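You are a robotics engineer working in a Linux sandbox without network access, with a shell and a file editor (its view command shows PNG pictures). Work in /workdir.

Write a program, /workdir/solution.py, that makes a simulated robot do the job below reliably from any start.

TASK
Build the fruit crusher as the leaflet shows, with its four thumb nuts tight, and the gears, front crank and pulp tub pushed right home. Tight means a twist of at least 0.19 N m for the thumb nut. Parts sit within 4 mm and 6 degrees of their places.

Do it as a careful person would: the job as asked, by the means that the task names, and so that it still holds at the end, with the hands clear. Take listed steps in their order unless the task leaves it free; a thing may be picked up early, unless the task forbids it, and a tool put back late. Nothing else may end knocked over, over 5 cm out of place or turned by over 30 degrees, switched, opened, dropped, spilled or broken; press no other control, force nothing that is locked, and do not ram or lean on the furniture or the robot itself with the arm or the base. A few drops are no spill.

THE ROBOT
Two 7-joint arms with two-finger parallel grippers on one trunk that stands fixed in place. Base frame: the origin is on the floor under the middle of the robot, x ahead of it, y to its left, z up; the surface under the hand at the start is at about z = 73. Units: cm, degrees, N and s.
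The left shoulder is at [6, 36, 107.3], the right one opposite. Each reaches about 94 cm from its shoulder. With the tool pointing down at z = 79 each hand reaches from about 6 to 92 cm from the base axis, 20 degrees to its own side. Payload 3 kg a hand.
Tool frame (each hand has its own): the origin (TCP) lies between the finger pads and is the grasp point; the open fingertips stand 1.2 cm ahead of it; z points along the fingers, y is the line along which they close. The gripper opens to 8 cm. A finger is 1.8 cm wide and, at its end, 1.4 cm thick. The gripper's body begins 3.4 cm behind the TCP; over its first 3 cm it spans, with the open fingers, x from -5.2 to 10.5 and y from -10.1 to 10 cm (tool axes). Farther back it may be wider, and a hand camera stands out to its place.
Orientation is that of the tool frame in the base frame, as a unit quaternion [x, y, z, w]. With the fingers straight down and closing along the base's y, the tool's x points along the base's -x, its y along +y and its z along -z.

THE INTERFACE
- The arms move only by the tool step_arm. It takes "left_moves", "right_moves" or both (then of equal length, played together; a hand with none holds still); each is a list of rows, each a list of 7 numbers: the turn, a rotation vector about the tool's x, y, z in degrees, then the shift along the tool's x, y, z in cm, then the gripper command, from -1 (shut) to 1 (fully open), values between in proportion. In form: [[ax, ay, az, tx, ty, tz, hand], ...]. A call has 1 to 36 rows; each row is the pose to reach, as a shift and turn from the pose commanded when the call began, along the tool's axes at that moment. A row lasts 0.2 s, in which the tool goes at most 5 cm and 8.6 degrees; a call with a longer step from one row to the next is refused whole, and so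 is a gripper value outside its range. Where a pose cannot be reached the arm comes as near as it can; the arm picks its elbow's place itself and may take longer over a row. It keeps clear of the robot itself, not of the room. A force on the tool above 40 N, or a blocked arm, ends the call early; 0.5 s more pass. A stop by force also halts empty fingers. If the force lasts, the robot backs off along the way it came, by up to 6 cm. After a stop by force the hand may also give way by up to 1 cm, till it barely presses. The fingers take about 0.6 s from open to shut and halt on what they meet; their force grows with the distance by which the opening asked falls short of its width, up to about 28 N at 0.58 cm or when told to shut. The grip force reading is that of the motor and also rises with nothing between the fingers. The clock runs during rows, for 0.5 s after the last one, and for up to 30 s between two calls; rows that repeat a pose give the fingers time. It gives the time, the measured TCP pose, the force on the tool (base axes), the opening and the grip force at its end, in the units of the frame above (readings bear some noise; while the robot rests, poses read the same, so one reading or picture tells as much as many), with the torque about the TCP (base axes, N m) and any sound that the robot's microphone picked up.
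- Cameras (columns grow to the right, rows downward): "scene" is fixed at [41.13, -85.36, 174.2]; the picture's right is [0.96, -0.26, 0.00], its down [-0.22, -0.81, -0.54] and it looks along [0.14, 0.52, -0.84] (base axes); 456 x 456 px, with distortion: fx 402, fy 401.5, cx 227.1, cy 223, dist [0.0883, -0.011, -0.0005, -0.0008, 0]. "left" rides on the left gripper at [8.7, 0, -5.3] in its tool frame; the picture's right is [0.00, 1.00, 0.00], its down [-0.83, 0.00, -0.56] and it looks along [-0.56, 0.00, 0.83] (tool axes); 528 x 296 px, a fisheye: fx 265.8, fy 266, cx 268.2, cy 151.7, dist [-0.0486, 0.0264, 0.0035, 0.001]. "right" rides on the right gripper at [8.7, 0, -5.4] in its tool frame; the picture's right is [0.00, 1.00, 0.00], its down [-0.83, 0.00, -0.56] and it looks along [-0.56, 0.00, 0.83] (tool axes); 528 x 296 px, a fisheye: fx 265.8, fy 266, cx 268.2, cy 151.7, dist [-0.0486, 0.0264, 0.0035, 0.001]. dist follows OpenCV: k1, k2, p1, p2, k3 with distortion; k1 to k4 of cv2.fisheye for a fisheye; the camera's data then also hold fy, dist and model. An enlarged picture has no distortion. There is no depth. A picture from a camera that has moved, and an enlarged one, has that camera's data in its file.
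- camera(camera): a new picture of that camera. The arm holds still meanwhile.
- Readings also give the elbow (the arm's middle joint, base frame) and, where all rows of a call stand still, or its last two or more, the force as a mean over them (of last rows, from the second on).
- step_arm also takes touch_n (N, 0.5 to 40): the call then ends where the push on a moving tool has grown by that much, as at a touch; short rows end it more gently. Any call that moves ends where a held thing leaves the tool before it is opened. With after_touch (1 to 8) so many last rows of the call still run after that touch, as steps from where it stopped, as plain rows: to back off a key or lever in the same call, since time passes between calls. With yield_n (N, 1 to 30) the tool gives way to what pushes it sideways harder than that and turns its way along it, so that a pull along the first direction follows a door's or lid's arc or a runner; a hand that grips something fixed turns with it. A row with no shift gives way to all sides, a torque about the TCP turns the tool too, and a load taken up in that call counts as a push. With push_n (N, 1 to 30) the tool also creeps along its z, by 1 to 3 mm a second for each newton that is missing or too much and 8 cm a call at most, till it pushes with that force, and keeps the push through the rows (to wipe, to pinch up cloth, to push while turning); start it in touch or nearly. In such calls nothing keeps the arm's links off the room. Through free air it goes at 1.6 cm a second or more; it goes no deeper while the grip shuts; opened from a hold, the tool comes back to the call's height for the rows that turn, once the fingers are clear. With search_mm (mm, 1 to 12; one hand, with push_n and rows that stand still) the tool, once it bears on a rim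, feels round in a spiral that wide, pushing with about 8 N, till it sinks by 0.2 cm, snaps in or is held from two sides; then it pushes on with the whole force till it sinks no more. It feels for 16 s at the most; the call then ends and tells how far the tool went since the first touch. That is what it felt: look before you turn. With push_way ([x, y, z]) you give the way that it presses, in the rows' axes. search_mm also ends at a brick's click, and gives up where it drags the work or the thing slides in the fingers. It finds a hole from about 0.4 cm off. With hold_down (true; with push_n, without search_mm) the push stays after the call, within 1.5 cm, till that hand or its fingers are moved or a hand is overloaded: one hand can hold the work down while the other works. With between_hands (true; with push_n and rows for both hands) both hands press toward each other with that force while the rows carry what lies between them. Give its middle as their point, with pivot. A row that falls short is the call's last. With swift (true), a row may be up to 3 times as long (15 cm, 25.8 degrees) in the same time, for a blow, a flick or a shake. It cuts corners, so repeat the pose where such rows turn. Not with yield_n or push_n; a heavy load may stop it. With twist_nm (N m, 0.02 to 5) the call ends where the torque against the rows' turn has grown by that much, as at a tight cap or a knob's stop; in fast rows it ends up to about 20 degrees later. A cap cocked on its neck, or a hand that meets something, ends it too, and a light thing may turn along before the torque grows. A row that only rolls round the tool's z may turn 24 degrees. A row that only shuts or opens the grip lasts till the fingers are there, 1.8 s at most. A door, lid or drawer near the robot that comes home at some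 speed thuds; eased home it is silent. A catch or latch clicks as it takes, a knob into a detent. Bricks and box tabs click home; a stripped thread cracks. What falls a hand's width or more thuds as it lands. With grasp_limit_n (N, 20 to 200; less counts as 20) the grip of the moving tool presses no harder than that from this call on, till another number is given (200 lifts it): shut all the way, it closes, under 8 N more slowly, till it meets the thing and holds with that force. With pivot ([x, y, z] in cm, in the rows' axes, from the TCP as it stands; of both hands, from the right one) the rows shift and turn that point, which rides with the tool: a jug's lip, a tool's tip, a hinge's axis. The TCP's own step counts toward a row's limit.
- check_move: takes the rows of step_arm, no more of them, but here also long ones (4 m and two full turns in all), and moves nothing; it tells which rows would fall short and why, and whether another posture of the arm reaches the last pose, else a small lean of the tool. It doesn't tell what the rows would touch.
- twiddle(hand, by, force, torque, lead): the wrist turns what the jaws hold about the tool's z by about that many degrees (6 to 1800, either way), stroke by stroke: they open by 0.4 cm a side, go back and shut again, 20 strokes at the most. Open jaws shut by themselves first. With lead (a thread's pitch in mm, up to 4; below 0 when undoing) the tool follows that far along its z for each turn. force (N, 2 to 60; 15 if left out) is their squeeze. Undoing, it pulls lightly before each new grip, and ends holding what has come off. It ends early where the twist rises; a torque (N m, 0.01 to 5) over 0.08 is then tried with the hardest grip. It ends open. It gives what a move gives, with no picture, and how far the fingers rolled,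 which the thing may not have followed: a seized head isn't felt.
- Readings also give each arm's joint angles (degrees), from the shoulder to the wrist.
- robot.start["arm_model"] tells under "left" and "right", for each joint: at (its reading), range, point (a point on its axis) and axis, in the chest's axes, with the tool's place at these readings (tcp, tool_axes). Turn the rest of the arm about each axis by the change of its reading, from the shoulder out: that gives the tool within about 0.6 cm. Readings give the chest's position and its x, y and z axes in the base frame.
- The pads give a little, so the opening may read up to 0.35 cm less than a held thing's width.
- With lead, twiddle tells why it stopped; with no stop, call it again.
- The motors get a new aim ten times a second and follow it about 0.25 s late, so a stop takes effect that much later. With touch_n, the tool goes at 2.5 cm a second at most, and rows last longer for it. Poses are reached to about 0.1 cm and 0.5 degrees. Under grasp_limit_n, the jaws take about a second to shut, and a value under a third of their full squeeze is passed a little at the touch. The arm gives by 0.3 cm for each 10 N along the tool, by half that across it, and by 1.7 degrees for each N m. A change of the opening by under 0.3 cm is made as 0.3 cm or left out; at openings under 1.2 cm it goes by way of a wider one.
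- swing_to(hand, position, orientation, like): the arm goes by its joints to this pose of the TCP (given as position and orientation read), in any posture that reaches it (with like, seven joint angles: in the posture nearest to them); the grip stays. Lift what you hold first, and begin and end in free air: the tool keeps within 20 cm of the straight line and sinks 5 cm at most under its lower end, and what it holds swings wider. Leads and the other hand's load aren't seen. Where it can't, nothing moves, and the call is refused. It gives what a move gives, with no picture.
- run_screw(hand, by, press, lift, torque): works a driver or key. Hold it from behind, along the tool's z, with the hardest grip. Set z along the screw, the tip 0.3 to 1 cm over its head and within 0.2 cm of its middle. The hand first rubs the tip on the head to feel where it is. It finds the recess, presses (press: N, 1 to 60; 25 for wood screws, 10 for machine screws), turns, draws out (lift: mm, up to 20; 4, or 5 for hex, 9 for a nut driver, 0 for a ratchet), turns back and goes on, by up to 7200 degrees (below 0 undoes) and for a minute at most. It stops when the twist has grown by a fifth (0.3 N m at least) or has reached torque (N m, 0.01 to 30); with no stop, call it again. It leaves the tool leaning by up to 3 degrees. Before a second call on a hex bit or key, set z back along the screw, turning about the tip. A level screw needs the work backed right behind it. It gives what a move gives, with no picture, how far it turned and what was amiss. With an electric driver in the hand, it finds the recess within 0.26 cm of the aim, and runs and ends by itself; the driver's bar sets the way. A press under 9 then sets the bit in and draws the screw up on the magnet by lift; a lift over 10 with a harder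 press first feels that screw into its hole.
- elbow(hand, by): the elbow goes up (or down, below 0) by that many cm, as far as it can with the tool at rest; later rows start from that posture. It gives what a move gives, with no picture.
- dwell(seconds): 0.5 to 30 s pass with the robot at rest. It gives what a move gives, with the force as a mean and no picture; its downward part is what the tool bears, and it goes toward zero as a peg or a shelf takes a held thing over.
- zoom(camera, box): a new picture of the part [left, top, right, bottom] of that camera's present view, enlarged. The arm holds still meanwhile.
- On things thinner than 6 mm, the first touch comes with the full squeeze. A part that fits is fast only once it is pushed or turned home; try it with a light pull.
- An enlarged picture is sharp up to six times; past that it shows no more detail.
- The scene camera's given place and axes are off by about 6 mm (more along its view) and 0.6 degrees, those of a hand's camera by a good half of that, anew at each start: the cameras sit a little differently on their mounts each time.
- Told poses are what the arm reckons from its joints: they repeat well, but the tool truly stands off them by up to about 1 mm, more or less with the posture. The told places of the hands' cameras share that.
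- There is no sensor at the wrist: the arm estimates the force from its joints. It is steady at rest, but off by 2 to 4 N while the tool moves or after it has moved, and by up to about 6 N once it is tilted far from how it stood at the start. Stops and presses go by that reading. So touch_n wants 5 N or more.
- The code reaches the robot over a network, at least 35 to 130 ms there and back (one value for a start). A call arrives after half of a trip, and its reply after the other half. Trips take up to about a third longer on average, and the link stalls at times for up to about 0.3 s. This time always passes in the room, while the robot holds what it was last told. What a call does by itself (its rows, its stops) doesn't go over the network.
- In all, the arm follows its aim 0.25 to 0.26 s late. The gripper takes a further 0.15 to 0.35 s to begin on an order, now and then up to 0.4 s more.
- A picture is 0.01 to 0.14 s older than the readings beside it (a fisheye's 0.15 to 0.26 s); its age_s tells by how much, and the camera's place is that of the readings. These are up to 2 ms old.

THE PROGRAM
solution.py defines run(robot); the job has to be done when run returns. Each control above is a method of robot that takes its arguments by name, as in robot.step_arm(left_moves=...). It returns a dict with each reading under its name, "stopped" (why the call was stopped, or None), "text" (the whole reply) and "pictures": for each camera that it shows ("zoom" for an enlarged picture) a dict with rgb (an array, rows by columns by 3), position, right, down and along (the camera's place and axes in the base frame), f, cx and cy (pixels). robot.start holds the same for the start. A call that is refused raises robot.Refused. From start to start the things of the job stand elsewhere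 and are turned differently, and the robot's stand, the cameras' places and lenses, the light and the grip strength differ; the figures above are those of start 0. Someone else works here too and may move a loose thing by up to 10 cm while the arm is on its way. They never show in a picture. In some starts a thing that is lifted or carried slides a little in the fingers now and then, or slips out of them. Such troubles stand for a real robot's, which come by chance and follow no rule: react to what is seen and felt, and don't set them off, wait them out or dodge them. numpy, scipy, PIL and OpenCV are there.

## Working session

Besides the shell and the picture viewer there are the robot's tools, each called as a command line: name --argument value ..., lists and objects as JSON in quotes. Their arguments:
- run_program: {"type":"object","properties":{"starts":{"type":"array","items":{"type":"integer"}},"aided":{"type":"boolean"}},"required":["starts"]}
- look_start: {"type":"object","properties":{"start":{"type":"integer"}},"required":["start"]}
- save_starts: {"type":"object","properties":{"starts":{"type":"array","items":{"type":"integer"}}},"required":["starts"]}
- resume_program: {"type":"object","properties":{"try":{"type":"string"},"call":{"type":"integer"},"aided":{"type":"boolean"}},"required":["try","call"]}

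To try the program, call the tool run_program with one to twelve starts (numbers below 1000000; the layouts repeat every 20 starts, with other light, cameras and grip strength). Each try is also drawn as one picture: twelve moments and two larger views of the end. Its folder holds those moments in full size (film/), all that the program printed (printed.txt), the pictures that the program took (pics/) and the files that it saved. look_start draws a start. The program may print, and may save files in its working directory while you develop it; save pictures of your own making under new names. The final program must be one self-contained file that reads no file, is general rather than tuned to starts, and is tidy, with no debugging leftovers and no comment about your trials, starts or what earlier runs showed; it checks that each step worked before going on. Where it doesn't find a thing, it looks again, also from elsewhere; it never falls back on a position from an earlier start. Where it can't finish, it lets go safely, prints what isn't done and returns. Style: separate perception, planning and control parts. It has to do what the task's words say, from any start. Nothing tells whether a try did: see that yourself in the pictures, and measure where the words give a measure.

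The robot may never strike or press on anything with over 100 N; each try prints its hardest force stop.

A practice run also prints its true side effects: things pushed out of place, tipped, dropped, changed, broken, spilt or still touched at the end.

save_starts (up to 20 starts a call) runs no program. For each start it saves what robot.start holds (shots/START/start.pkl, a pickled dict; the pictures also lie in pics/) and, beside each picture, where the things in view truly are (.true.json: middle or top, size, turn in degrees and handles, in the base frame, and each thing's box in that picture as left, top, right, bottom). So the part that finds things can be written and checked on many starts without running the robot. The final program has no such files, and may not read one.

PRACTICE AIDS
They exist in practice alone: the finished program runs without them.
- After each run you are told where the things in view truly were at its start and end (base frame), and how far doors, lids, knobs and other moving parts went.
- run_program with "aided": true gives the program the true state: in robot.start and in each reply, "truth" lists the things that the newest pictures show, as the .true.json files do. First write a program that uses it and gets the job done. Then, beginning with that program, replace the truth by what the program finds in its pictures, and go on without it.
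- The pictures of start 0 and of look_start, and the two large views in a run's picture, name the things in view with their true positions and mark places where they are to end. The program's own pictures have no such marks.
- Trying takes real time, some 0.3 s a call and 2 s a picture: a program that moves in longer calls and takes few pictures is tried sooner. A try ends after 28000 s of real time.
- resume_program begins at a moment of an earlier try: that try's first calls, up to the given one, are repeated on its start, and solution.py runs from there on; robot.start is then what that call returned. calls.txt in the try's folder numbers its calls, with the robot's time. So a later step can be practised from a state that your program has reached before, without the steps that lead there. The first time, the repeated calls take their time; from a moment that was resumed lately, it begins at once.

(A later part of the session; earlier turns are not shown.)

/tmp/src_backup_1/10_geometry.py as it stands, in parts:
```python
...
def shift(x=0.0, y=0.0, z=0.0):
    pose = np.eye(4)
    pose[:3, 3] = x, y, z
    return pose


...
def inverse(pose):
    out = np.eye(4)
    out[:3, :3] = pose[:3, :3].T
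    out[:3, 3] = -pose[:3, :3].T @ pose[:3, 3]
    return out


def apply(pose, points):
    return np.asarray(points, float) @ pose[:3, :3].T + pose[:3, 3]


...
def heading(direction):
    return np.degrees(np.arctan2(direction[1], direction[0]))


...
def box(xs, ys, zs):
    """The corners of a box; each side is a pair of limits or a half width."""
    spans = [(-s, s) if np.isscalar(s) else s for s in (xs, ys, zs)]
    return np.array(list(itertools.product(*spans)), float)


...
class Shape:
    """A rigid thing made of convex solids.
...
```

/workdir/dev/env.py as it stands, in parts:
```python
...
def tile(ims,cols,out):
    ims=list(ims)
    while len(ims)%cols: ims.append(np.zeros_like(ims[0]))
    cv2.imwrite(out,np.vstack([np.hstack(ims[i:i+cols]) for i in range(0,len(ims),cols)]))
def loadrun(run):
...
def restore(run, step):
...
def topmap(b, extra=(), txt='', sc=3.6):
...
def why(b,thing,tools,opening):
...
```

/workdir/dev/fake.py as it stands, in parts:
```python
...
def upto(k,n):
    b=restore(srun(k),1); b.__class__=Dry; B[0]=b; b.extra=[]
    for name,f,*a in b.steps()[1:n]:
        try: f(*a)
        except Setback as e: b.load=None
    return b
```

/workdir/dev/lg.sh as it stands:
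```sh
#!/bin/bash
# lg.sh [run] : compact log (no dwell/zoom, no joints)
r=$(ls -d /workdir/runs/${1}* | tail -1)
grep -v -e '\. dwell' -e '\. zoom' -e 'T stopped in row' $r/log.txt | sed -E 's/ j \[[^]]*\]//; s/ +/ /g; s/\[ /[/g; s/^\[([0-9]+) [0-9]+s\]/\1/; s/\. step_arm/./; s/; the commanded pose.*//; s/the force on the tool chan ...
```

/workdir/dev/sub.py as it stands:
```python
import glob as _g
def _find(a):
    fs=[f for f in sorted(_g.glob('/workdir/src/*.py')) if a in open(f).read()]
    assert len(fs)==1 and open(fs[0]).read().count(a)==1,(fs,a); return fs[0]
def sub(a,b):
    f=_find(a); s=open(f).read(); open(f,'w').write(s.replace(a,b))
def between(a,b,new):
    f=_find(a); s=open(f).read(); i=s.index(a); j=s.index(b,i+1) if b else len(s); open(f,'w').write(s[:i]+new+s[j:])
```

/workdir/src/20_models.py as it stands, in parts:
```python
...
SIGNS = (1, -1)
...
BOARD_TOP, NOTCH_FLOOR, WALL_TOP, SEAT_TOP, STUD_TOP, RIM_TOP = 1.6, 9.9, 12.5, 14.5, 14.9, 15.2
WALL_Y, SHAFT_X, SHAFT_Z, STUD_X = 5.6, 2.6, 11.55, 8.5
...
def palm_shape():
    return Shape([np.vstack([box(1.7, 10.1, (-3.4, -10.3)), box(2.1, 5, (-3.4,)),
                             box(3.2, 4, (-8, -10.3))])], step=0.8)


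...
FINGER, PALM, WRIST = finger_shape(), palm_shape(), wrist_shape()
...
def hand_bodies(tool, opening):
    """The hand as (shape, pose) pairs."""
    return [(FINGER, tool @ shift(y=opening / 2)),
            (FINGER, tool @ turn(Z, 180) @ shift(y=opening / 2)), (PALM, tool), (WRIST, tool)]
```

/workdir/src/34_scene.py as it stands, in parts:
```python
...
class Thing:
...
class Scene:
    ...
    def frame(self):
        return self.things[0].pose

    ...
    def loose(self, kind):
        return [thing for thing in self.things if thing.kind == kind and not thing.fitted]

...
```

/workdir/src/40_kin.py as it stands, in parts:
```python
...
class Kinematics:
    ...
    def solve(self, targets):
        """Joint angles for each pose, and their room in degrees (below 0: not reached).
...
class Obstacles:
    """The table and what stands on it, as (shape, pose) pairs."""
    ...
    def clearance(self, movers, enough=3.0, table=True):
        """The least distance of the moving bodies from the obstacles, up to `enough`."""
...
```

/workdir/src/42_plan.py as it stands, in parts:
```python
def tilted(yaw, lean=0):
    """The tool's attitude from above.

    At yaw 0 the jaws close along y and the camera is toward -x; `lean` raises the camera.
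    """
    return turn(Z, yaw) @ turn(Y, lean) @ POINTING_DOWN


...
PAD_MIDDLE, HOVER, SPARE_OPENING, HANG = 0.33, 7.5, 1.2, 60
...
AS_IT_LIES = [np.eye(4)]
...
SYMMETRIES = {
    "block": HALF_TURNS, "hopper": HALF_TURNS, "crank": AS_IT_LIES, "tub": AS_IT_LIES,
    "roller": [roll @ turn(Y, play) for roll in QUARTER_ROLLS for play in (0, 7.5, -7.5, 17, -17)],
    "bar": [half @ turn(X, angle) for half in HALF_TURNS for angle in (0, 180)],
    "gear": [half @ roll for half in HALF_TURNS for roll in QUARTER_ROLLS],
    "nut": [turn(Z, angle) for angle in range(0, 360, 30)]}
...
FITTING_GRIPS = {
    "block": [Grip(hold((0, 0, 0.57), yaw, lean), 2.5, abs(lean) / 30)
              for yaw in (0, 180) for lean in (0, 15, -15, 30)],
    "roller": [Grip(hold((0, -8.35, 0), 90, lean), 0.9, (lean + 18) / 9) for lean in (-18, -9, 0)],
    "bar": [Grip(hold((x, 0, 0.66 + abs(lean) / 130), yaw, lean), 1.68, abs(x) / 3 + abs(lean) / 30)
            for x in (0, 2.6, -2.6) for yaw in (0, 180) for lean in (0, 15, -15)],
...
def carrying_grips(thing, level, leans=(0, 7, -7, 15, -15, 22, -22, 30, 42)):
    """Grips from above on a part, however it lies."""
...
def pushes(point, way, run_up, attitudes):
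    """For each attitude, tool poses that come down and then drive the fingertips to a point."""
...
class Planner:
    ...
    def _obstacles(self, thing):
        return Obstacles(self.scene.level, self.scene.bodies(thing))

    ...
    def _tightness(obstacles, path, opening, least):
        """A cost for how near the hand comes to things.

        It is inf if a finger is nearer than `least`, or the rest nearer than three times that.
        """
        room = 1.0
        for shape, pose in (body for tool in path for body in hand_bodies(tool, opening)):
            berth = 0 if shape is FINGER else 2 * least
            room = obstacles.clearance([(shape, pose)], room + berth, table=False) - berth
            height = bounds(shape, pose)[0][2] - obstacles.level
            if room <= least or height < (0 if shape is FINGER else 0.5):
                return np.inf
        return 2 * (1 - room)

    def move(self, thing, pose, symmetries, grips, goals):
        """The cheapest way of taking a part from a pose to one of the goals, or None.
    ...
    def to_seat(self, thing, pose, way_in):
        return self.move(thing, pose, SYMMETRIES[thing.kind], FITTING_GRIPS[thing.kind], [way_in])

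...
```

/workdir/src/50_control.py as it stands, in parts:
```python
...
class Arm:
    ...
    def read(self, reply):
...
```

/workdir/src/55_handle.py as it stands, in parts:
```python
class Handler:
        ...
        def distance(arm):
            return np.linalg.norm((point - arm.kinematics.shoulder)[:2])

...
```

```bash
cd /workdir && cat > /tmp/t1.py <<'E'
__name__='x'
exec(open('/workdir/dev/fake.py').read())
ims=[]
for k,n,kind in ((3,4,'block'),(14,4,'block'),(17,8,'bar'),(13,8,'bar')):
    b=upto(k,n)
    t=b.scene.loose(kind)[0]
    print(k,kind,apply(inverse(b.scene.frame),t.middle).round(1),heading(t.pose[:3,0]).round())
    ob=b.planner._obstacles(t)
    res=[]
    for g in carrying_grips(t,b.scene.level)+[g._replace(pose=s@g.pose) for g in FITTING_GRIPS[kind] for s in SYMMETRIES[kind]]:
        tool=t.pose@g.pose
        if tool[2,2]>-.45: continue
        path=[tool,tool@shift(z=-3),tool@shift(z=-HOVER),shift(z=5)@tool,shift(z=10)@tool]
        if max(a.kinematics.solve(path)[1].min() for a in (b.left,b.right))<2: continue
        fin=min(ob.clearance(hand_bodies(p,g.width+1.2)[:2],1,False) for p in path)
        pal=min(ob.clearance(hand_bodies(p,g.width+1.2)[2:],1,False) for p in path)
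        res.append((min(fin,pal),fin,pal,g.width,np.degrees(np.arccos(-tool[2,2])),why(b,t,path,g.width+1.2)))
    for r in sorted(res,key=lambda r:-r[0])[:6]: print('   ',np.round(r[:5],2),r[5])
    ims.append(topmap(b,[(t.shape,t.pose,(255,0,255))],str(k)))
tile(ims,2,'/tmp/a.png')
E
python3 /tmp/t1.py
```

```text
3 block [-0.3 12.6  1.3] 126.0
    [0.39 0.48 0.39 4.14  nan] l[40 40 40 40 40] r[6 6 6 6 6] 
    [0.26 0.5  0.26 4.14 7.  ] l[40 40 40 40 40] r[6 6 6 6 6] 
    [ 0.18  0.49  0.18  4.14 15.  ] l[40 40 40 40 40] r[-15 -15 -15 -15 -16] wrist-tub:0.2
    [-0.39 -0.12 -0.39  2.5  15.02] l[40 40 40 40 40] r[6 6 6 6 6] fin-tub:-0.1 fin-frame:-0.1 palm-frame:-0.4 palm-tub:-0.1
    [-0.39 -0.12 -0.39  2.5  15.02] l[40 40 40 40 40] r[6 6 6 6 6] fin-tub:-0.1 fin-frame:-0.1 palm-frame:-0.4 palm-tub:-0.1
    [-0.52  0.46 -0.52  4.14 22.  ] l[40 40 40 40 40] r[-13 -13 -14 -14 -15] palm-tub:-0.2 wrist-tub:-0.5
14 block [-7.5 12.9  1.2] -37.0
    [ 0.37  0.56  0.37  3.3  22.  ] l[40 40 40 40 40] r[40 40 40 40 40] 
    [ 0.36  0.54  0.36  3.3  30.  ] l[40 40 40 40 40] r[40 40 40 40 40] 
    [ 0.3   0.57  0.3   3.3  15.  ] l[40 40 40 40 38] r[40 40 40 40 40] 
    [0.16 0.56 0.16 3.3  7.  ] l[32 30 28 28 26] r[40 40 40 40 40] palm-frame:0.2
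    [0.05 1.   0.05 4.14 0.  ] l[40 40 40 40 40] r[6 6 6 6 6] palm-tub:0.1
    [-0.14  0.56 -0.14  3.3   7.  ] l[40 40 40 40 40] r[6 6 6 6 6] palm-frame:0.2 wrist-tub:-0.1
17 bar [  4.8 -14.5   0.4] 180.0
    [-0.96  1.   -0.96  1.68 15.  ] l[-99 -99 -99 -99 -99] r[13 23 33 20 24] palm-frame:-1.0 wrist-frame:-0.8
    [-0.96  1.   -0.96  1.68 15.  ] l[-99 -99 -99 -99 -99] r[13 20 21 20 20] palm-frame:-1.0 wrist-frame:-0.8
    [-1.51  1.   -1.51  1.68  7.  ] l[-99 -99 -99 -99 -99] r[12 19 20 19 19] palm-frame:-1.5 wrist-frame:-0.3
    [-1.51  1.   -1.51  1.68  7.  ] l[-99 -99 -99 -99 -99] r[12 19 26 19 22] palm-frame:-1.5 wrist-frame:-0.3
    [-1.62  1.   -1.62  1.68 15.  ] l[-99 -99 -99 -99 -99] r[19 27 36 25 28] palm-frame:-1.6 wrist-frame:-0.8
    [-1.62  1.   -1.62  1.68 15.  ] l[-99 -99 -99 -99 -99] r[19 21 21 20 20] palm-frame:-1.6 wrist-frame:-0.8
13 bar [ -8.7 -16.8   0.5] -1.0
    [ 1.    1.    1.    1.68 15.  ] l[-99 -99 -99 -99 -99] r[10 12 22 15  6] 
    [ 1.    1.    1.    1.68 22.  ] l[-99 -99 -99 -99 -99] r[ 3  6 11 10 19] 
    [ 1.    1.    1.    1.68 15.  ] l[-99 -99 -99 -99 -99] r[15 18 25 23 33] 
    [ 1.    1.    1.    1.68 22.  ] l[-99 -99 -99 -99 -99] r[ 3  6 11 10 19] 
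    [1.   1.   1.   1.68  nan] l[-99 -99 -99 -99 -99] r[7 7 7 7 7] 
    [1.   1.   1.   1.68 7.  ] l[-99 -99 -99 -99 -99] r[9 6 6 6 6] /tmp/t1.py:17: RuntimeWarning: invalid value encountered in arccos
  res.append((min(fin,pal),fin,pal,g.width,np.degrees(np.arccos(-tool[2,2])),why(b,t,path,g.width+1.2)))
```

View /tmp/a.png

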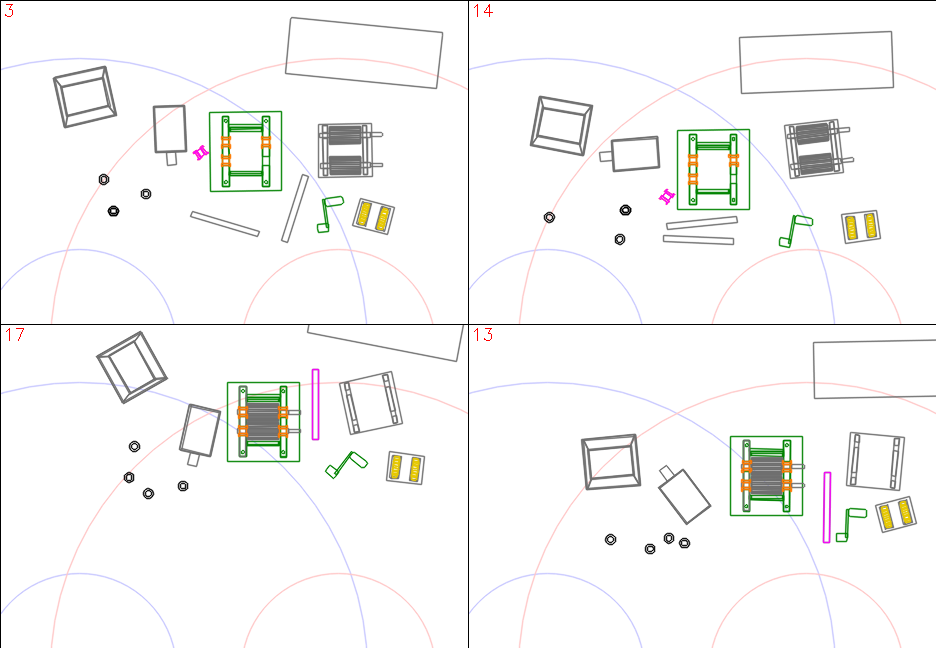

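```bash
cd /workdir && ls -la src solution.py
```

```text
-rw-r--r-- 1 agent agent 115720 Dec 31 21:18 solution.py

src:
total 136
drwxr-xr-x  2 agent agent  4096 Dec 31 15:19 .
drwxr-xr-x 10 agent agent  4096 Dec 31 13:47 ..
-rw-r--r--  1 agent agent  7263 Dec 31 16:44 10_geometry.py
-rw-r--r--  1 agent agent  8864 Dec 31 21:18 20_models.py
-rw-r--r--  1 agent agent  8656 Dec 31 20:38 30_view.py
-rw-r--r--  1 agent agent 12186 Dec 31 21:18 32_fit.py
-rw-r--r--  1 agent agent  7252 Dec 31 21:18 34_scene.py
-rw-r--r--  1 agent agent  8206 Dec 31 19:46 40_kin.py
-rw-r--r--  1 agent agent 19574 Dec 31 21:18 42_plan.py
-rw-r--r--  1 agent agent  6669 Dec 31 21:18 50_control.py
-rw-r--r--  1 agent agent 16656 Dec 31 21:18 55_handle.py
-rw-r--r--  1 agent agent 15673 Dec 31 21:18 60_job.py
```

```bash
cd /workdir && cat > /tmp/t2.py <<'E'
exec(open('/workdir/dev/env.py').read())
V={v.call:v for v in loadrun('029_start133')}
for step,call,p in ((7,242,[41.23,-21.57,77.11]),(8,274,[51.16,-41.66,77.63]),(8,281,[51.14,-41.69,77.86]),(8,296,[51.18,-41.42,80.5]),(8,296,[51.18,-41.42,81.5])):
    b=restore('029_start133',step); tool=V[call].tool.copy(); tool[:3,3]=p
    print(call,'axes x',tool[:3,0].round(2),'z',tool[:3,2].round(2),'rel',apply(inverse(b.scene.frame),p).round(2))
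    for dz in (0,0.5,1,2,3):
      t2=tool@shift(z=dz); out=[]
      for nm,(sh,po) in zip(('fin','fin','palm','wrist'),hand_bodies(t2,2.86)):
        for t in b.scene.things:
            c=Obstacles(0,[(t.shape,t.pose)]).clearance([(sh,po)],2,False)
            if c<2 and t.kind!='bar' or c<2 and t.fitted:
                pts=apply(t.pose,t.shape.points); d=sh.distance(apply(inverse(po),pts)); k=d.argmin()
                out.append(f'{nm}-{t.kind} {c:.2f} tool{apply(inverse(t2),pts[k]).round(1)} fr{apply(inverse(b.scene.frame),pts[k]).round(1)}')
      print('   ',dz,' | '.join(out))
E
python3 /tmp/t2.py; grep -E '^\[(244|276|283|297) ' runs/029_start133/log.txt | cut -c1-260
```

```text
242 axes x [-0.11 -0.99 -0.  ] z [ 0.  0. -1.] rel [-18.77   3.26   4.16]
    0 palm-frame 0.25 tool[-2.3 -8.8 -4.6] fr[-9.8  4.7  8.8] | wrist-frame 0.83 tool[ -3.3  -9.6 -10.7] fr[-8.8  5.6 14.9]
    0.5 palm-frame 0.25 tool[-2.3 -8.8 -4.6] fr[-9.8  4.7  8.3] | wrist-frame 0.79 tool[ -3.3  -9.6 -11. ] fr[-8.9  5.6 14.7]
    1 palm-frame 0.25 tool[-2.3 -8.8 -4.6] fr[-9.8  4.7  7.8] | wrist-frame 0.79 tool[ -3.3  -9.6 -11.5] fr[-8.9  5.6 14.7]
    2 palm-frame 0.25 tool[-2.3 -8.8 -4.6] fr[-9.8  4.7  6.8] | wrist-frame 0.79 tool[ -3.3  -9.6 -12.5] fr[-8.9  5.6 14.7]
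    3 palm-frame 0.24 tool[-2.3 -8.8 -4.6] fr[-9.8  4.7  5.8] | wrist-frame 0.16 tool[ -2.6  -8.9 -11.3] fr[-9.6  5.  12.5]
274 axes x [-1.    0.01 -0.  ] z [ 0. -0. -1.] rel [ -8.73 -16.97   4.59]
    0 palm-frame 0.36 tool[ 1.1 10.5 -3.2] fr[-9.8 -6.5  7.8]
    0.5 palm-frame 0.36 tool[ 1.1 10.5 -3.2] fr[-9.8 -6.5  7.3]
    1 palm-frame 0.36 tool[ 1.1 10.5 -3.2] fr[-9.8 -6.5  6.8]
    2 palm-frame 0.36 tool[ 1.1 10.5 -3.1] fr[-9.8 -6.5  5.8] | wrist-frame 1.74 tool[ 1.1 10.5 -9.8] fr[-9.7 -6.4 12.4] | wrist-roller 1.92 tool[-5.9 10.  -9.6] fr[-2.8 -7.  12.2] | wrist-block 1.63 tool[-5.1 10.4 -9.9] fr[-3.5 -6.6 12.5]
    3 fin-crank 1.64 tool[ 1.4 -6.  -0.3] fr[-10.2 -23.    1.9] | palm-frame 0.36 tool[ 1.1 10.5 -3.1] fr[-9.8 -6.5  4.7] | wrist-frame 1.67 tool[ 1.1 10.5 -9.9] fr[-9.8 -6.5 11.5] | wrist-roller 1.52 tool[ -5.5  10.1 -10.1] fr[-3.1 -6.9 11.7] | wrist-block 1.39 tool[ -4.4  10.2 -10.8] fr[-4.3 -6.8 12.4]
281 axes x [-1.    0.02  0.01] z [-0.01  0.   -1.  ] rel [ -8.75 -17.     4.82]
    0 palm-frame 0.39 tool[ 1.2 10.5 -3.1] fr[-9.8 -6.5  8. ]
    0.5 palm-frame 0.39 tool[ 1.2 10.5 -3.1] fr[-9.8 -6.5  7.5]
    1 palm-frame 0.39 tool[ 1.2 10.5 -3.1] fr[-9.8 -6.5  7. ]
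    2 palm-frame 0.39 tool[ 1.2 10.5 -3.1] fr[-9.8 -6.5  6. ] | wrist-frame 1.86 tool[ 0.7 10.7 -9.6] fr[-9.3 -6.3 12.5] | wrist-block 1.83 tool[-5.  10.3 -9.7] fr[-3.5 -6.8 12.5]
    3 fin-crank 1.76 tool[ 1.4 -6.2 -0.1] fr[-10.3 -23.1   2. ] | palm-frame 0.38 tool[ 1.2 10.5 -3.1] fr[-9.8 -6.5  5. ] | wrist-frame 1.70 tool[ 1.3 10.5 -9.9] fr[-9.8 -6.5 11.7] | wrist-roller 1.44 tool[ -5.4  10.2 -10.1] fr[-3.1 -6.9 11.9] | wrist-block 1.46 tool[ -4.3  10.3 -10.1] fr[-4.3 -6.8 11.9]
296 axes x [-1.    0.01 -0.  ] z [-0.   -0.01 -1.  ] rel [ -8.71 -16.74   7.46]
    0 palm-frame 0.08 tool[ 1.1 10.2 -5. ] fr[-9.7 -6.5 12.3]
    0.5 palm-frame 0.08 tool[ 1.1 10.2 -5.5] fr[-9.7 -6.5 12.3]
    1 palm-frame 0.08 tool[ 1.1 10.2 -6. ] fr[-9.7 -6.5 12.3]
    2 palm-frame 0.08 tool[ 1.1 10.2 -7. ] fr[-9.7 -6.5 12.3] | wrist-frame 1.98 tool[-0.1 10.8 -9.5] fr[-8.6 -5.9 14.9]
    3 palm-frame 0.08 tool[ 1.1 10.2 -8. ] fr[-9.7 -6.5 12.3] | wrist-frame 1.88 tool[ -0.1  10.7 -10.3] fr[-8.5 -6.  14.7]
296 axes x [-1.    0.01 -0.  ] z [-0.   -0.01 -1.  ] rel [ -8.7  -16.74   8.46]
    0 palm-frame 0.09 tool[ 1.1 10.2 -4. ] fr[-9.7 -6.5 12.3]
    0.5 palm-frame 0.09 tool[ 1.1 10.2 -4.5] fr[-9.7 -6.5 12.3]
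    1 palm-frame 0.09 tool[ 1.1 10.2 -5. ] fr[-9.7 -6.5 12.3]
    2 palm-frame 0.09 tool[ 1.1 10.2 -6. ] fr[-9.7 -6.5 12.3]
    3 palm-frame 0.09 tool[ 1.1 10.2 -7. ] fr[-9.7 -6.5 12.3] | wrist-frame 2.00 tool[-0.1 10.8 -9.5] fr[-8.6 -5.9 14.9]
[244 988s]   . step_arm r 11 [ 0.17 -0.07 -0.02 -0.04  0.03  4.05 -0.28] {'touch_n': 10} p [ 41.23 -21.57  77.11] F [-0.6 -1.3  2.5] M [ 0.06 -0.22 -0.19] w 2.88 g 0.0 j [  7  18   9 156 -26   6 -42] stopped in row 6 (right hand): the force on the tool changed
[244 988s]     T stopped in row 6 (right hand): the force on the tool changed by as much as was asked; the commanded pose now lies on the row's line, as far along as the tool got
[244 988s] SETBACK left keeper bar something is in the way of the bar
[276 1029s]   . step_arm r 11 [ 0.39  0.08 -0.41  0.01  0.04  4.02 -0.28] {'touch_n': 10} p [ 51.16 -41.66  77.63] F [-1.7 -3.5  1.3] M [ 0.17 -0.21 -0.24] w 2.86 g 0.1 j [-19  22   9 144 -10  14   1] stopped in row 4 (right hand): the force on the tool change
[276 1029s]     T stopped in row 4 (right hand): the force on the tool changed by as much as was asked; the commanded pose now lies on the row's line, as far along as the tool got
[276 1029s] SETBACK right keeper bar something is in the way of the bar
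[283 1036s]   . step_arm r 11 [ 0.55  0.25  0.43  0.08  0.07  4.03 -0.28] {'touch_n': 10} p [ 51.14 -41.69  77.86] F [-0.9 -3.7  2.3] M [ 0.25 -0.16  0.  ] w 2.86 g 0.0 j [-18  22   9 144 -11  14   1] stopped in row 4 (right hand): the force on the tool change
[283 1036s]     T stopped in row 4 (right hand): the force on the tool changed by as much as was asked; the commanded pose now lies on the row's line, as far along as the tool got
[283 1036s] SETBACK right keeper bar something is in the way of the bar
[297 1048s]   . step_arm r 4 [-0.49 -0.15  0.19 -0.04 -0.13  3.4  -0.28]  p [ 51.18 -41.42  81.5 ] F [ 0.7  0.1 -0.5] M [-0.17 -0.02 -0.12] w 2.86 g 0.1 j [-17  15   9 146  -8  20   0] stopped in row 2 (right hand): the force on the tool passed its limit at 40
[297 1048s]     T stops so far: 1, the hardest at 40 N | stopped in row 2 (right hand): the force on the tool passed its limit at 40 N (the readings are from after the stop); the commanded pose is now the measured one
[297 1048s] SETBACK right keeper bar the right arm fell short stopped in row 2 (right hand): the force on the tool passed its limit at 40 N (the readings are from after the stop); the commanded pose is now the measured one
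```

```bash
cd /workdir && cat > /tmp/e.py <<'E'
exec(open('/workdir/dev/sub.py').read())
sub('''    return Shape([np.vstack([box(1.7, 10.1, (-3.4, -10.3)), box(2.1, 5, (-3.4,)),
                             box(3.2, 4, (-8, -10.3))])], step=0.8)''','''    front = [box(x, y, (-3.4,)) for x, y in ((1.7, 10.1), (2.1, 5))]
    back = [box(x, y, (-8, -10.3)) for x, y in ((1.6, 10.45), (2.3, 8.8), (3.2, 4))]
    return Shape([np.vstack(front + back)], step=0.8)''')
sub("berth = 0 if shape is FINGER else 2 * least","berth = 0 if shape is FINGER else least")
sub("or the rest nearer than three times that","or the rest nearer than twice that")
E
python3 /tmp/e.py; python3 /tmp/t1.py 2>/dev/null | cut -c1-150
```

```text
3 block [-0.3 12.6  1.3] 126.0
    [0.39 0.48 0.39 4.14  nan] l[40 40 40 40 40] r[6 6 6 6 6] 
    [0.26 0.5  0.26 4.14 7.  ] l[40 40 40 40 40] r[6 6 6 6 6] 
    [ 0.18  0.49  0.18  4.14 15.  ] l[40 40 40 40 40] r[-15 -15 -15 -15 -16] wrist-tub:0.2
    [-0.4  -0.12 -0.4   2.5  15.02] l[40 40 40 40 40] r[6 6 6 6 6] fin-tub:-0.1 fin-frame:-0.1 palm-frame:-0.4 palm-tub:-0.1
    [-0.4  -0.12 -0.4   2.5  15.02] l[40 40 40 40 40] r[6 6 6 6 6] fin-tub:-0.1 fin-frame:-0.1 palm-frame:-0.4 palm-tub:-0.1
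    [-0.52  0.46 -0.52  4.14 22.  ] l[40 40 40 40 40] r[-13 -13 -14 -14 -15] palm-tub:-0.2 wrist-tub:-0.5
14 block [-7.5 12.9  1.2] -37.0
    [ 0.37  0.56  0.37  3.3  22.  ] l[40 40 40 40 40] r[40 40 40 40 40] 
    [ 0.36  0.54  0.36  3.3  30.  ] l[40 40 40 40 40] r[40 40 40 40 40] 
    [ 0.27  0.57  0.27  3.3  15.  ] l[40 40 40 40 38] r[40 40 40 40 40] 
    [0.11 0.56 0.11 3.3  7.  ] l[32 30 28 28 26] r[40 40 40 40 40] palm-frame:0.1 palm-block:0.1
    [0.05 1.   0.05 4.14 0.  ] l[40 40 40 40 40] r[6 6 6 6 6] palm-tub:0.1
    [-0.14  0.56 -0.14  3.3   7.  ] l[40 40 40 40 40] r[6 6 6 6 6] palm-frame:0.1 palm-block:0.1 wrist-tub:-0.1
17 bar [  4.8 -14.5   0.4] 180.0
    [-1.21  1.   -1.21  1.68 15.  ] l[-99 -99 -99 -99 -99] r[13 23 33 20 24] palm-frame:-1.2 wrist-frame:-0.8
    [-1.21  1.   -1.21  1.68 15.  ] l[-99 -99 -99 -99 -99] r[13 20 21 20 20] palm-frame:-1.2 wrist-frame:-0.8
    [-1.75  1.   -1.75  1.68  7.  ] l[-99 -99 -99 -99 -99] r[12 19 20 19 19] palm-frame:-1.8 wrist-frame:-0.3
    [-1.75  1.   -1.75  1.68  7.  ] l[-99 -99 -99 -99 -99] r[12 19 26 19 22] palm-frame:-1.8 wrist-frame:-0.3
    [-1.88  1.   -1.88  1.68 15.  ] l[-99 -99 -99 -99 -99] r[19 27 36 25 28] palm-frame:-1.9 wrist-frame:-0.8
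    [-1.88  1.   -1.88  1.68 15.  ] l[-99 -99 -99 -99 -99] r[19 21 21 20 20] palm-frame:-1.9 wrist-frame:-0.8
13 bar [ -8.7 -16.8   0.5] -1.0
    [ 1.    1.    1.    1.68 15.  ] l[-99 -99 -99 -99 -99] r[10 12 22 15  6] 
    [ 1.    1.    1.    1.68 22.  ] l[-99 -99 -99 -99 -99] r[ 3  6 11 10 19] 
    [ 1.    1.    1.    1.68 15.  ] l[-99 -99 -99 -99 -99] r[15 18 25 23 33] 
    [ 1.    1.    1.    1.68 22.  ] l[-99 -99 -99 -99 -99] r[ 3  6 11 10 19] 
    [1.   1.   1.   1.68  nan] l[-99 -99 -99 -99 -99] r[7 7 7 7 7] 
    [1.   1.   1.   1.68 7.  ] l[-99 -99 -99 -99 -99] r[9 6 6 6 6] 
```

```bash
cd /workdir && (python3 dev/fake.py 3 13 18 > /tmp/dryA.txt 2>&1 &) ; python3 dev/fake.py 14 17 11 > /tmp/dryB.txt 2>&1; sleep 3; cat /tmp/dryA.txt /tmp/dryB.txt; dev/lg.sh 027_start137 200 | grep -E 'action|SETBACK|=====|shoved' | sed -n 1,40p
```

```text
3 16s blo:L-1.5 blo:R-0.3 blo:L2.3 blo:L4.7~,R-0.1 rol:R7.0 rol:R7.0 bar:R1.9 bar:L4.2 nut:L-3.3 nut:R-2.2 nut:R-2.8 nut:R-1.8 gea:R7.5,sR1.3 gea:R8.2,sR1.7 cra:R5.7,sR0.6 dow: hop:L-3.7 tub:L-1.1,sL1.7
13 13s blo:R-0.7 blo:R1.6 blo:R5.8 blo:R3.6~,R0.2 rol:R9.2 rol:R9.2 bar:R6.4 bar:R10.0,[jump j5 77],[jump j5 65] nut:R-1.8 nut:R-0.6 nut:R0.2 nut:R0.6 gea:R9.3,sR1.3 gea:R10.0,sR1.7 cra:R7.4,sR0.6 dow: hop:R-1.7 tub:L0.8,sL1.6
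18 19s blo:R-1.4 blo:R-1.0 blo:L4.4 blo:R3.2~,R-1.3 rol:R8.5 rol:R8.9 bar:L4.7 bar:L1.2>,sL1.2,L6.2 nut:R-1.2 nut:R-0.8 nut:R-0.1 nut:L1.4 gea:R10.3,sR1.3 gea:R10.1,sR1.7 cra:R3.1~,R2.3,sR0.6 dow: hop:R-1.7 tub:L2.6,sL1.7
14 23s blo:R-2.2 blo:R-0.1 blo:L1.0 blo:L5.5~,L-1.3 rol:R7.0 rol:R7.1 bar:R4.4 bar:R3.4~,L-0.3 nut:L-4.0 nut:R-1.7 nut:L-0.6 nut:R-1.5 gea:R8.2,sR1.3 gea:R8.9,sR1.7 cra:L6.5,sR0.6 dow: hop:L-3.4 tub:L-1.1,sL1.7
17 18s blo:L0.5 blo:R0.6 blo:L2.7~,R-0.6 blo:R4.4~,R4.8 rol:R8.0 rol:R10.1 bar:R5.7 bar:FAIL(no bar can be brought to its place) nut:R1.3 nut:L-2.3 nut:R-1.4 nut:R-0.6 gea:R8.6,sR1.3 gea:R9.3,sR1.7 cra:R6.1,sR0.6 dow: hop:L-0.8 tub:L-0.1,sL1.1
11 24s blo:L-3.5 blo:R0.2 blo:L4.2~,L-1.8 blo:R5.1~,R-1.7 rol:R6.2 rol:R6.3 bar:L2.1 bar:L3.5~,R3.5 nut:R-3.8 nut:R-2.3 nut:L-1.5 nut:L-0.2 gea:R7.6,sR1.3 gea:R8.2,sR1.7 cra:R5.3,sR0.6 dow: hop:L-3.4 tub:L-0.5,sL1.7
0 ===== 0 finding the parts
73 ===== 1 rear left bearing block
73 action Move right block [65.29 15.09 74.33] 0.189 direct
97 ===== 2 front left bearing block
97 action Move left block [69.45 26.98 74.31] -0.721 direct
121 ===== 3 rear right bearing block
121 action Move left block [75.93 13.87 74.23] 2.643 DETOUR
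137 action Move right block [62.97 15.15 74.25] -0.42 direct
165 ===== 4 front right bearing block
165 action Move right block [61.67 -14.29 74.18] 4.81 DETOUR
181 action Move right block [54.86 2.85 74.24] 1.103 direct
208 ===== 5 rear roller
208 action Move right roller [76.28 -47.75 76.75] 8.047 direct
232 ===== 6 front roller
232 action Move right roller [84.52 -45.89 76.73] 10.038 direct
257 ===== 7 left keeper bar
257 action Move right bar [55.45 -11.99 73.49] 5.303 direct
280 ===== 8 right keeper bar
280 action Stroke right bar [79.74 -29.69 73.47] 4.331 DETOUR
283 shoved 0.025 [-0.5 2.3 2.1] False
285 action Move right bar [79.72 -32.69 73.46] 7.657 direct
358 SETBACK right keeper bar the bar won't go in
367 action Move right bar [54.58 -15.77 73.46] 2.909 direct
390 ===== 9 rear left thumb nut
390 action Move right nut [59.65 22.78 74.51] 1.196 direct
416 ===== 10 front left thumb nut
416 action Move left nut [68.25 21.21 74.56] -2.293 direct
445 ===== 11 rear right thumb nut
445 action Move right nut [55.19 17.4 74.69] -1.458 direct
473 SETBACK rear right thumb nut the nut is not tight on its bar
482 ===== 12 front right thumb nut
482 action Move right nut [57.28 7.68 74.57] -0.619 direct
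509 ===== 13 rear gear
520 action Move right gear [62.28 -52.01 77.15] 8.64 direct
549 shoved 0.046 [-1.6 -2.4 2.1] True
553 ===== 14 front gear
559 action Move right gear [61.6 -57.4 77.09] 9.289 direct
593 shoved -0.049 [-1.6 -1.4 -0.8] True
597 ===== 15 crank
600 action Move right crank [62.38 -38.4 74.08] 6.104 direct
```

```bash
cd /workdir && cat > /tmp/t1.py <<'E'
__name__='x'
exec(open('/workdir/dev/fake.py').read())
b=upto(17,8); thing=b.scene.loose('bar')[0]; P=b.planner
seat = shift(0, -WALL_Y, WALL_TOP + 0.5); way_in=[b.scene.frame@p for p in [shift(z=4.5) @ seat, shift(z=1.4) @ seat]]
place = inverse(b.scene.frame) @ thing.pose
ob=P._obstacles(thing)
for distance, side in itertools.product(range(2, 9), SIGNS):
    poses = [thing.pose @ shift(y=side * (distance + spare)) for spare in (-0.5, 0.5)]
    cl=[ob.clearance([(thing.shape, pose)], 1, table=False) for pose in poses]
    if min(cl)<-0.5: continue
    ms=[P.to_seat(thing, pose, way_in) for pose in poses]
    print(distance,side,np.round(cl,2),[m and round(m.cost,1) for m in ms],[bool(P.move(thing,p,AS_IT_LIES,carrying_grips(Thing('bar',p),b.scene.level),[[p]])) for p in poses])
    if all(ms):
        way = side * place[:3, 1]
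        attitudes = [tilted(heading(way) + yaw, sign * lean) for lean in (0, 5, 9, 14, 20) for yaw, sign in ((0, 1), (180, -1))]
        points = apply(place, [(x, side * (distance - 0.87), 0) for x in (0, 3, -3)]) - 0.2 * Z
        paths = [path for point in points for path in pushes(point, way, distance + 0.4, attitudes)]
        if distance<5:
          for p in paths: print('     ',why(b,thing,[b.scene.frame@q for q in p],8))
E
python3 /tmp/t1.py
```

```text
2 1 [1 1] [None, None] [False, False]
2 -1 [1 1] [None, None] [False, False]
3 1 [1 1] [None, np.float64(3.7)] [False, True]
3 -1 [1.   0.12] [None, None] [False, False]
4 1 [1 1] [np.float64(3.7), None] [True, True]
5 1 [1.   0.25] [None, None] [True, True]
6 1 [ 0.25 -0.44] [None, None] [True, True]
7 1 [-0.44 -0.25] [None, None] [True, True]
8 1 [-0.25 -0.24] [None, None] [True, True]
```

```bash
cd /workdir && grep -H SETBACK runs/*/log.txt | sed -E 's#runs/##; s#/log.txt##' | cut -c1-170
```

```text
027_start122:[113 220s] SETBACK front left bearing block the part slipped out of the fingers
027_start122:[191 295s] SETBACK front left bearing block no block can be found
027_start122:[260 358s] SETBACK front left bearing block no block can be found
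027_start122:[329 422s] SETBACK front left bearing block no block can be found
027_start122:[399 490s] SETBACK front left bearing block no block can be found
027_start122:[469 559s] SETBACK front left bearing block no block can be found
027_start129:[556 1438s] SETBACK crank the crank won't go in
027_start129:[595 1483s] SETBACK crank the crank can't be lined up
027_start129:[692 1602s] SETBACK crank the crank won't go in
027_start129:[742 1656s] SETBACK crank the crank can't be lined up
027_start129:[844 1773s] SETBACK crank the crank won't go in
027_start129:[881 1814s] SETBACK crank the crank can't be lined up
027_start131:[587 1450s] SETBACK crank the crank won't go in
027_start131:[683 1575s] SETBACK crank the crank won't go in
027_start131:[771 1693s] SETBACK crank the crank won't go in
027_start131:[811 1733s] SETBACK crank the crank can't be lined up
027_start131:[923 1865s] SETBACK crank the crank won't go in
027_start131:[1012 1982s] SETBACK crank the crank won't go in
027_start132:[133 257s] SETBACK rear right bearing block the jaws missed the block
027_start132:[138 261s] SETBACK rear right bearing block the block is not where it was
027_start132:[383 930s] SETBACK rear right thumb nut the part slipped out of the fingers
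027_start132:[463 1274s] SETBACK rear gear the part slipped out of the fingers
027_start132:[506 1330s] SETBACK front gear no gear can be brought to its place
027_start132:[513 1335s] SETBACK front gear no gear can be brought to its place
027_start132:[520 1340s] SETBACK front gear no gear can be brought to its place
027_start132:[527 1345s] SETBACK front gear no gear can be brought to its place
027_start132:[534 1350s] SETBACK front gear no gear can be brought to its place
027_start132:[541 1355s] SETBACK front gear no gear can be brought to its place
027_start137:[358 601s] SETBACK right keeper bar the bar won't go in
027_start137:[473 1180s] SETBACK rear right thumb nut the nut is not tight on its bar
027_start137:[678 1644s] SETBACK crank the crank won't go in
027_start137:[771 1769s] SETBACK crank the crank won't go in
027_start137:[866 1893s] SETBACK crank the crank won't go in
027_start137:[962 2026s] SETBACK crank the crank won't go in
027_start137:[1055 2141s] SETBACK crank the crank won't go in
027_start137:[1146 2254s] SETBACK crank the crank won't go in
027_start138:[84 176s] SETBACK rear left bearing block row 1 steps farther than a row can; nothing moved
027_start138:[279 521s] SETBACK right keeper bar the left arm fell short 
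027_start138:[281 530s] SETBACK right keeper bar the left arm fell short 
027_start138:[283 539s] SETBACK right keeper bar the left arm fell short 
027_start138:[285 547s] SETBACK right keeper bar the left arm fell short 
027_start138:[287 555s] SETBACK right keeper bar the left arm fell short 
027_start138:[289 563s] SETBACK right keeper bar the left arm fell short 
029_start120:[377 1527s] SETBACK rear right thumb nut the nut is not on the frame
029_start120:[411 1729s] SETBACK front right thumb nut the nut is not where it was
029_start120:[418 1737s] SETBACK front right thumb nut the nut is not where it was
029_start120:[425 1745s] SETBACK front right thumb nut the nut is not where it was
029_start120:[432 1753s] SETBACK front right thumb nut the nut is not where it was
029_start120:[439 1760s] SETBACK front right thumb nut the nut is not where it was
029_start120:[446 1768s] SETBACK front right thumb nut the nut is not where it was
029_start124:[358 1268s] SETBACK front left thumb nut the nut can't be lined up
029_start124:[510 1978s] SETBACK front gear the gear can't be lined up
029_start124:[626 2170s] SETBACK crank straight down the crank doesn't hang straight down
029_start124:[659 2210s] SETBACK crank straight down the crank doesn't hang straight down
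029_start124:[692 2249s] SETBACK crank straight down the crank doesn't hang straight down
029_start124:[725 2285s] SETBACK crank straight down the crank doesn't hang straight down
029_start124:[758 2322s] SETBACK crank straight down the crank doesn't hang straight down
029_start124:[791 2360s] SETBACK crank straight down the crank doesn't hang straight down
029_start133:[244 988s] SETBACK left keeper bar something is in the way of the bar
029_start133:[276 1029s] SETBACK right keeper bar something is in the way of the bar
029_start133:[283 1036s] SETBACK right keeper bar something is in the way of the bar
029_start133:[290 1042s] SETBACK right keeper bar something is in the way of the bar
029_start133:[297 1048s] SETBACK right keeper bar the right arm fell short stopped in row 2 (right hand): the force on the tool passed its limit at 40 N (the readings are
029_start133:[304 1054s] SETBACK right keeper bar something is in the way of the bar
029_start133:[311 1060s] SETBACK right keeper bar something is in the way of the bar
029_start133:[312 1062s] SETBACK clear the right arm fell short 
```

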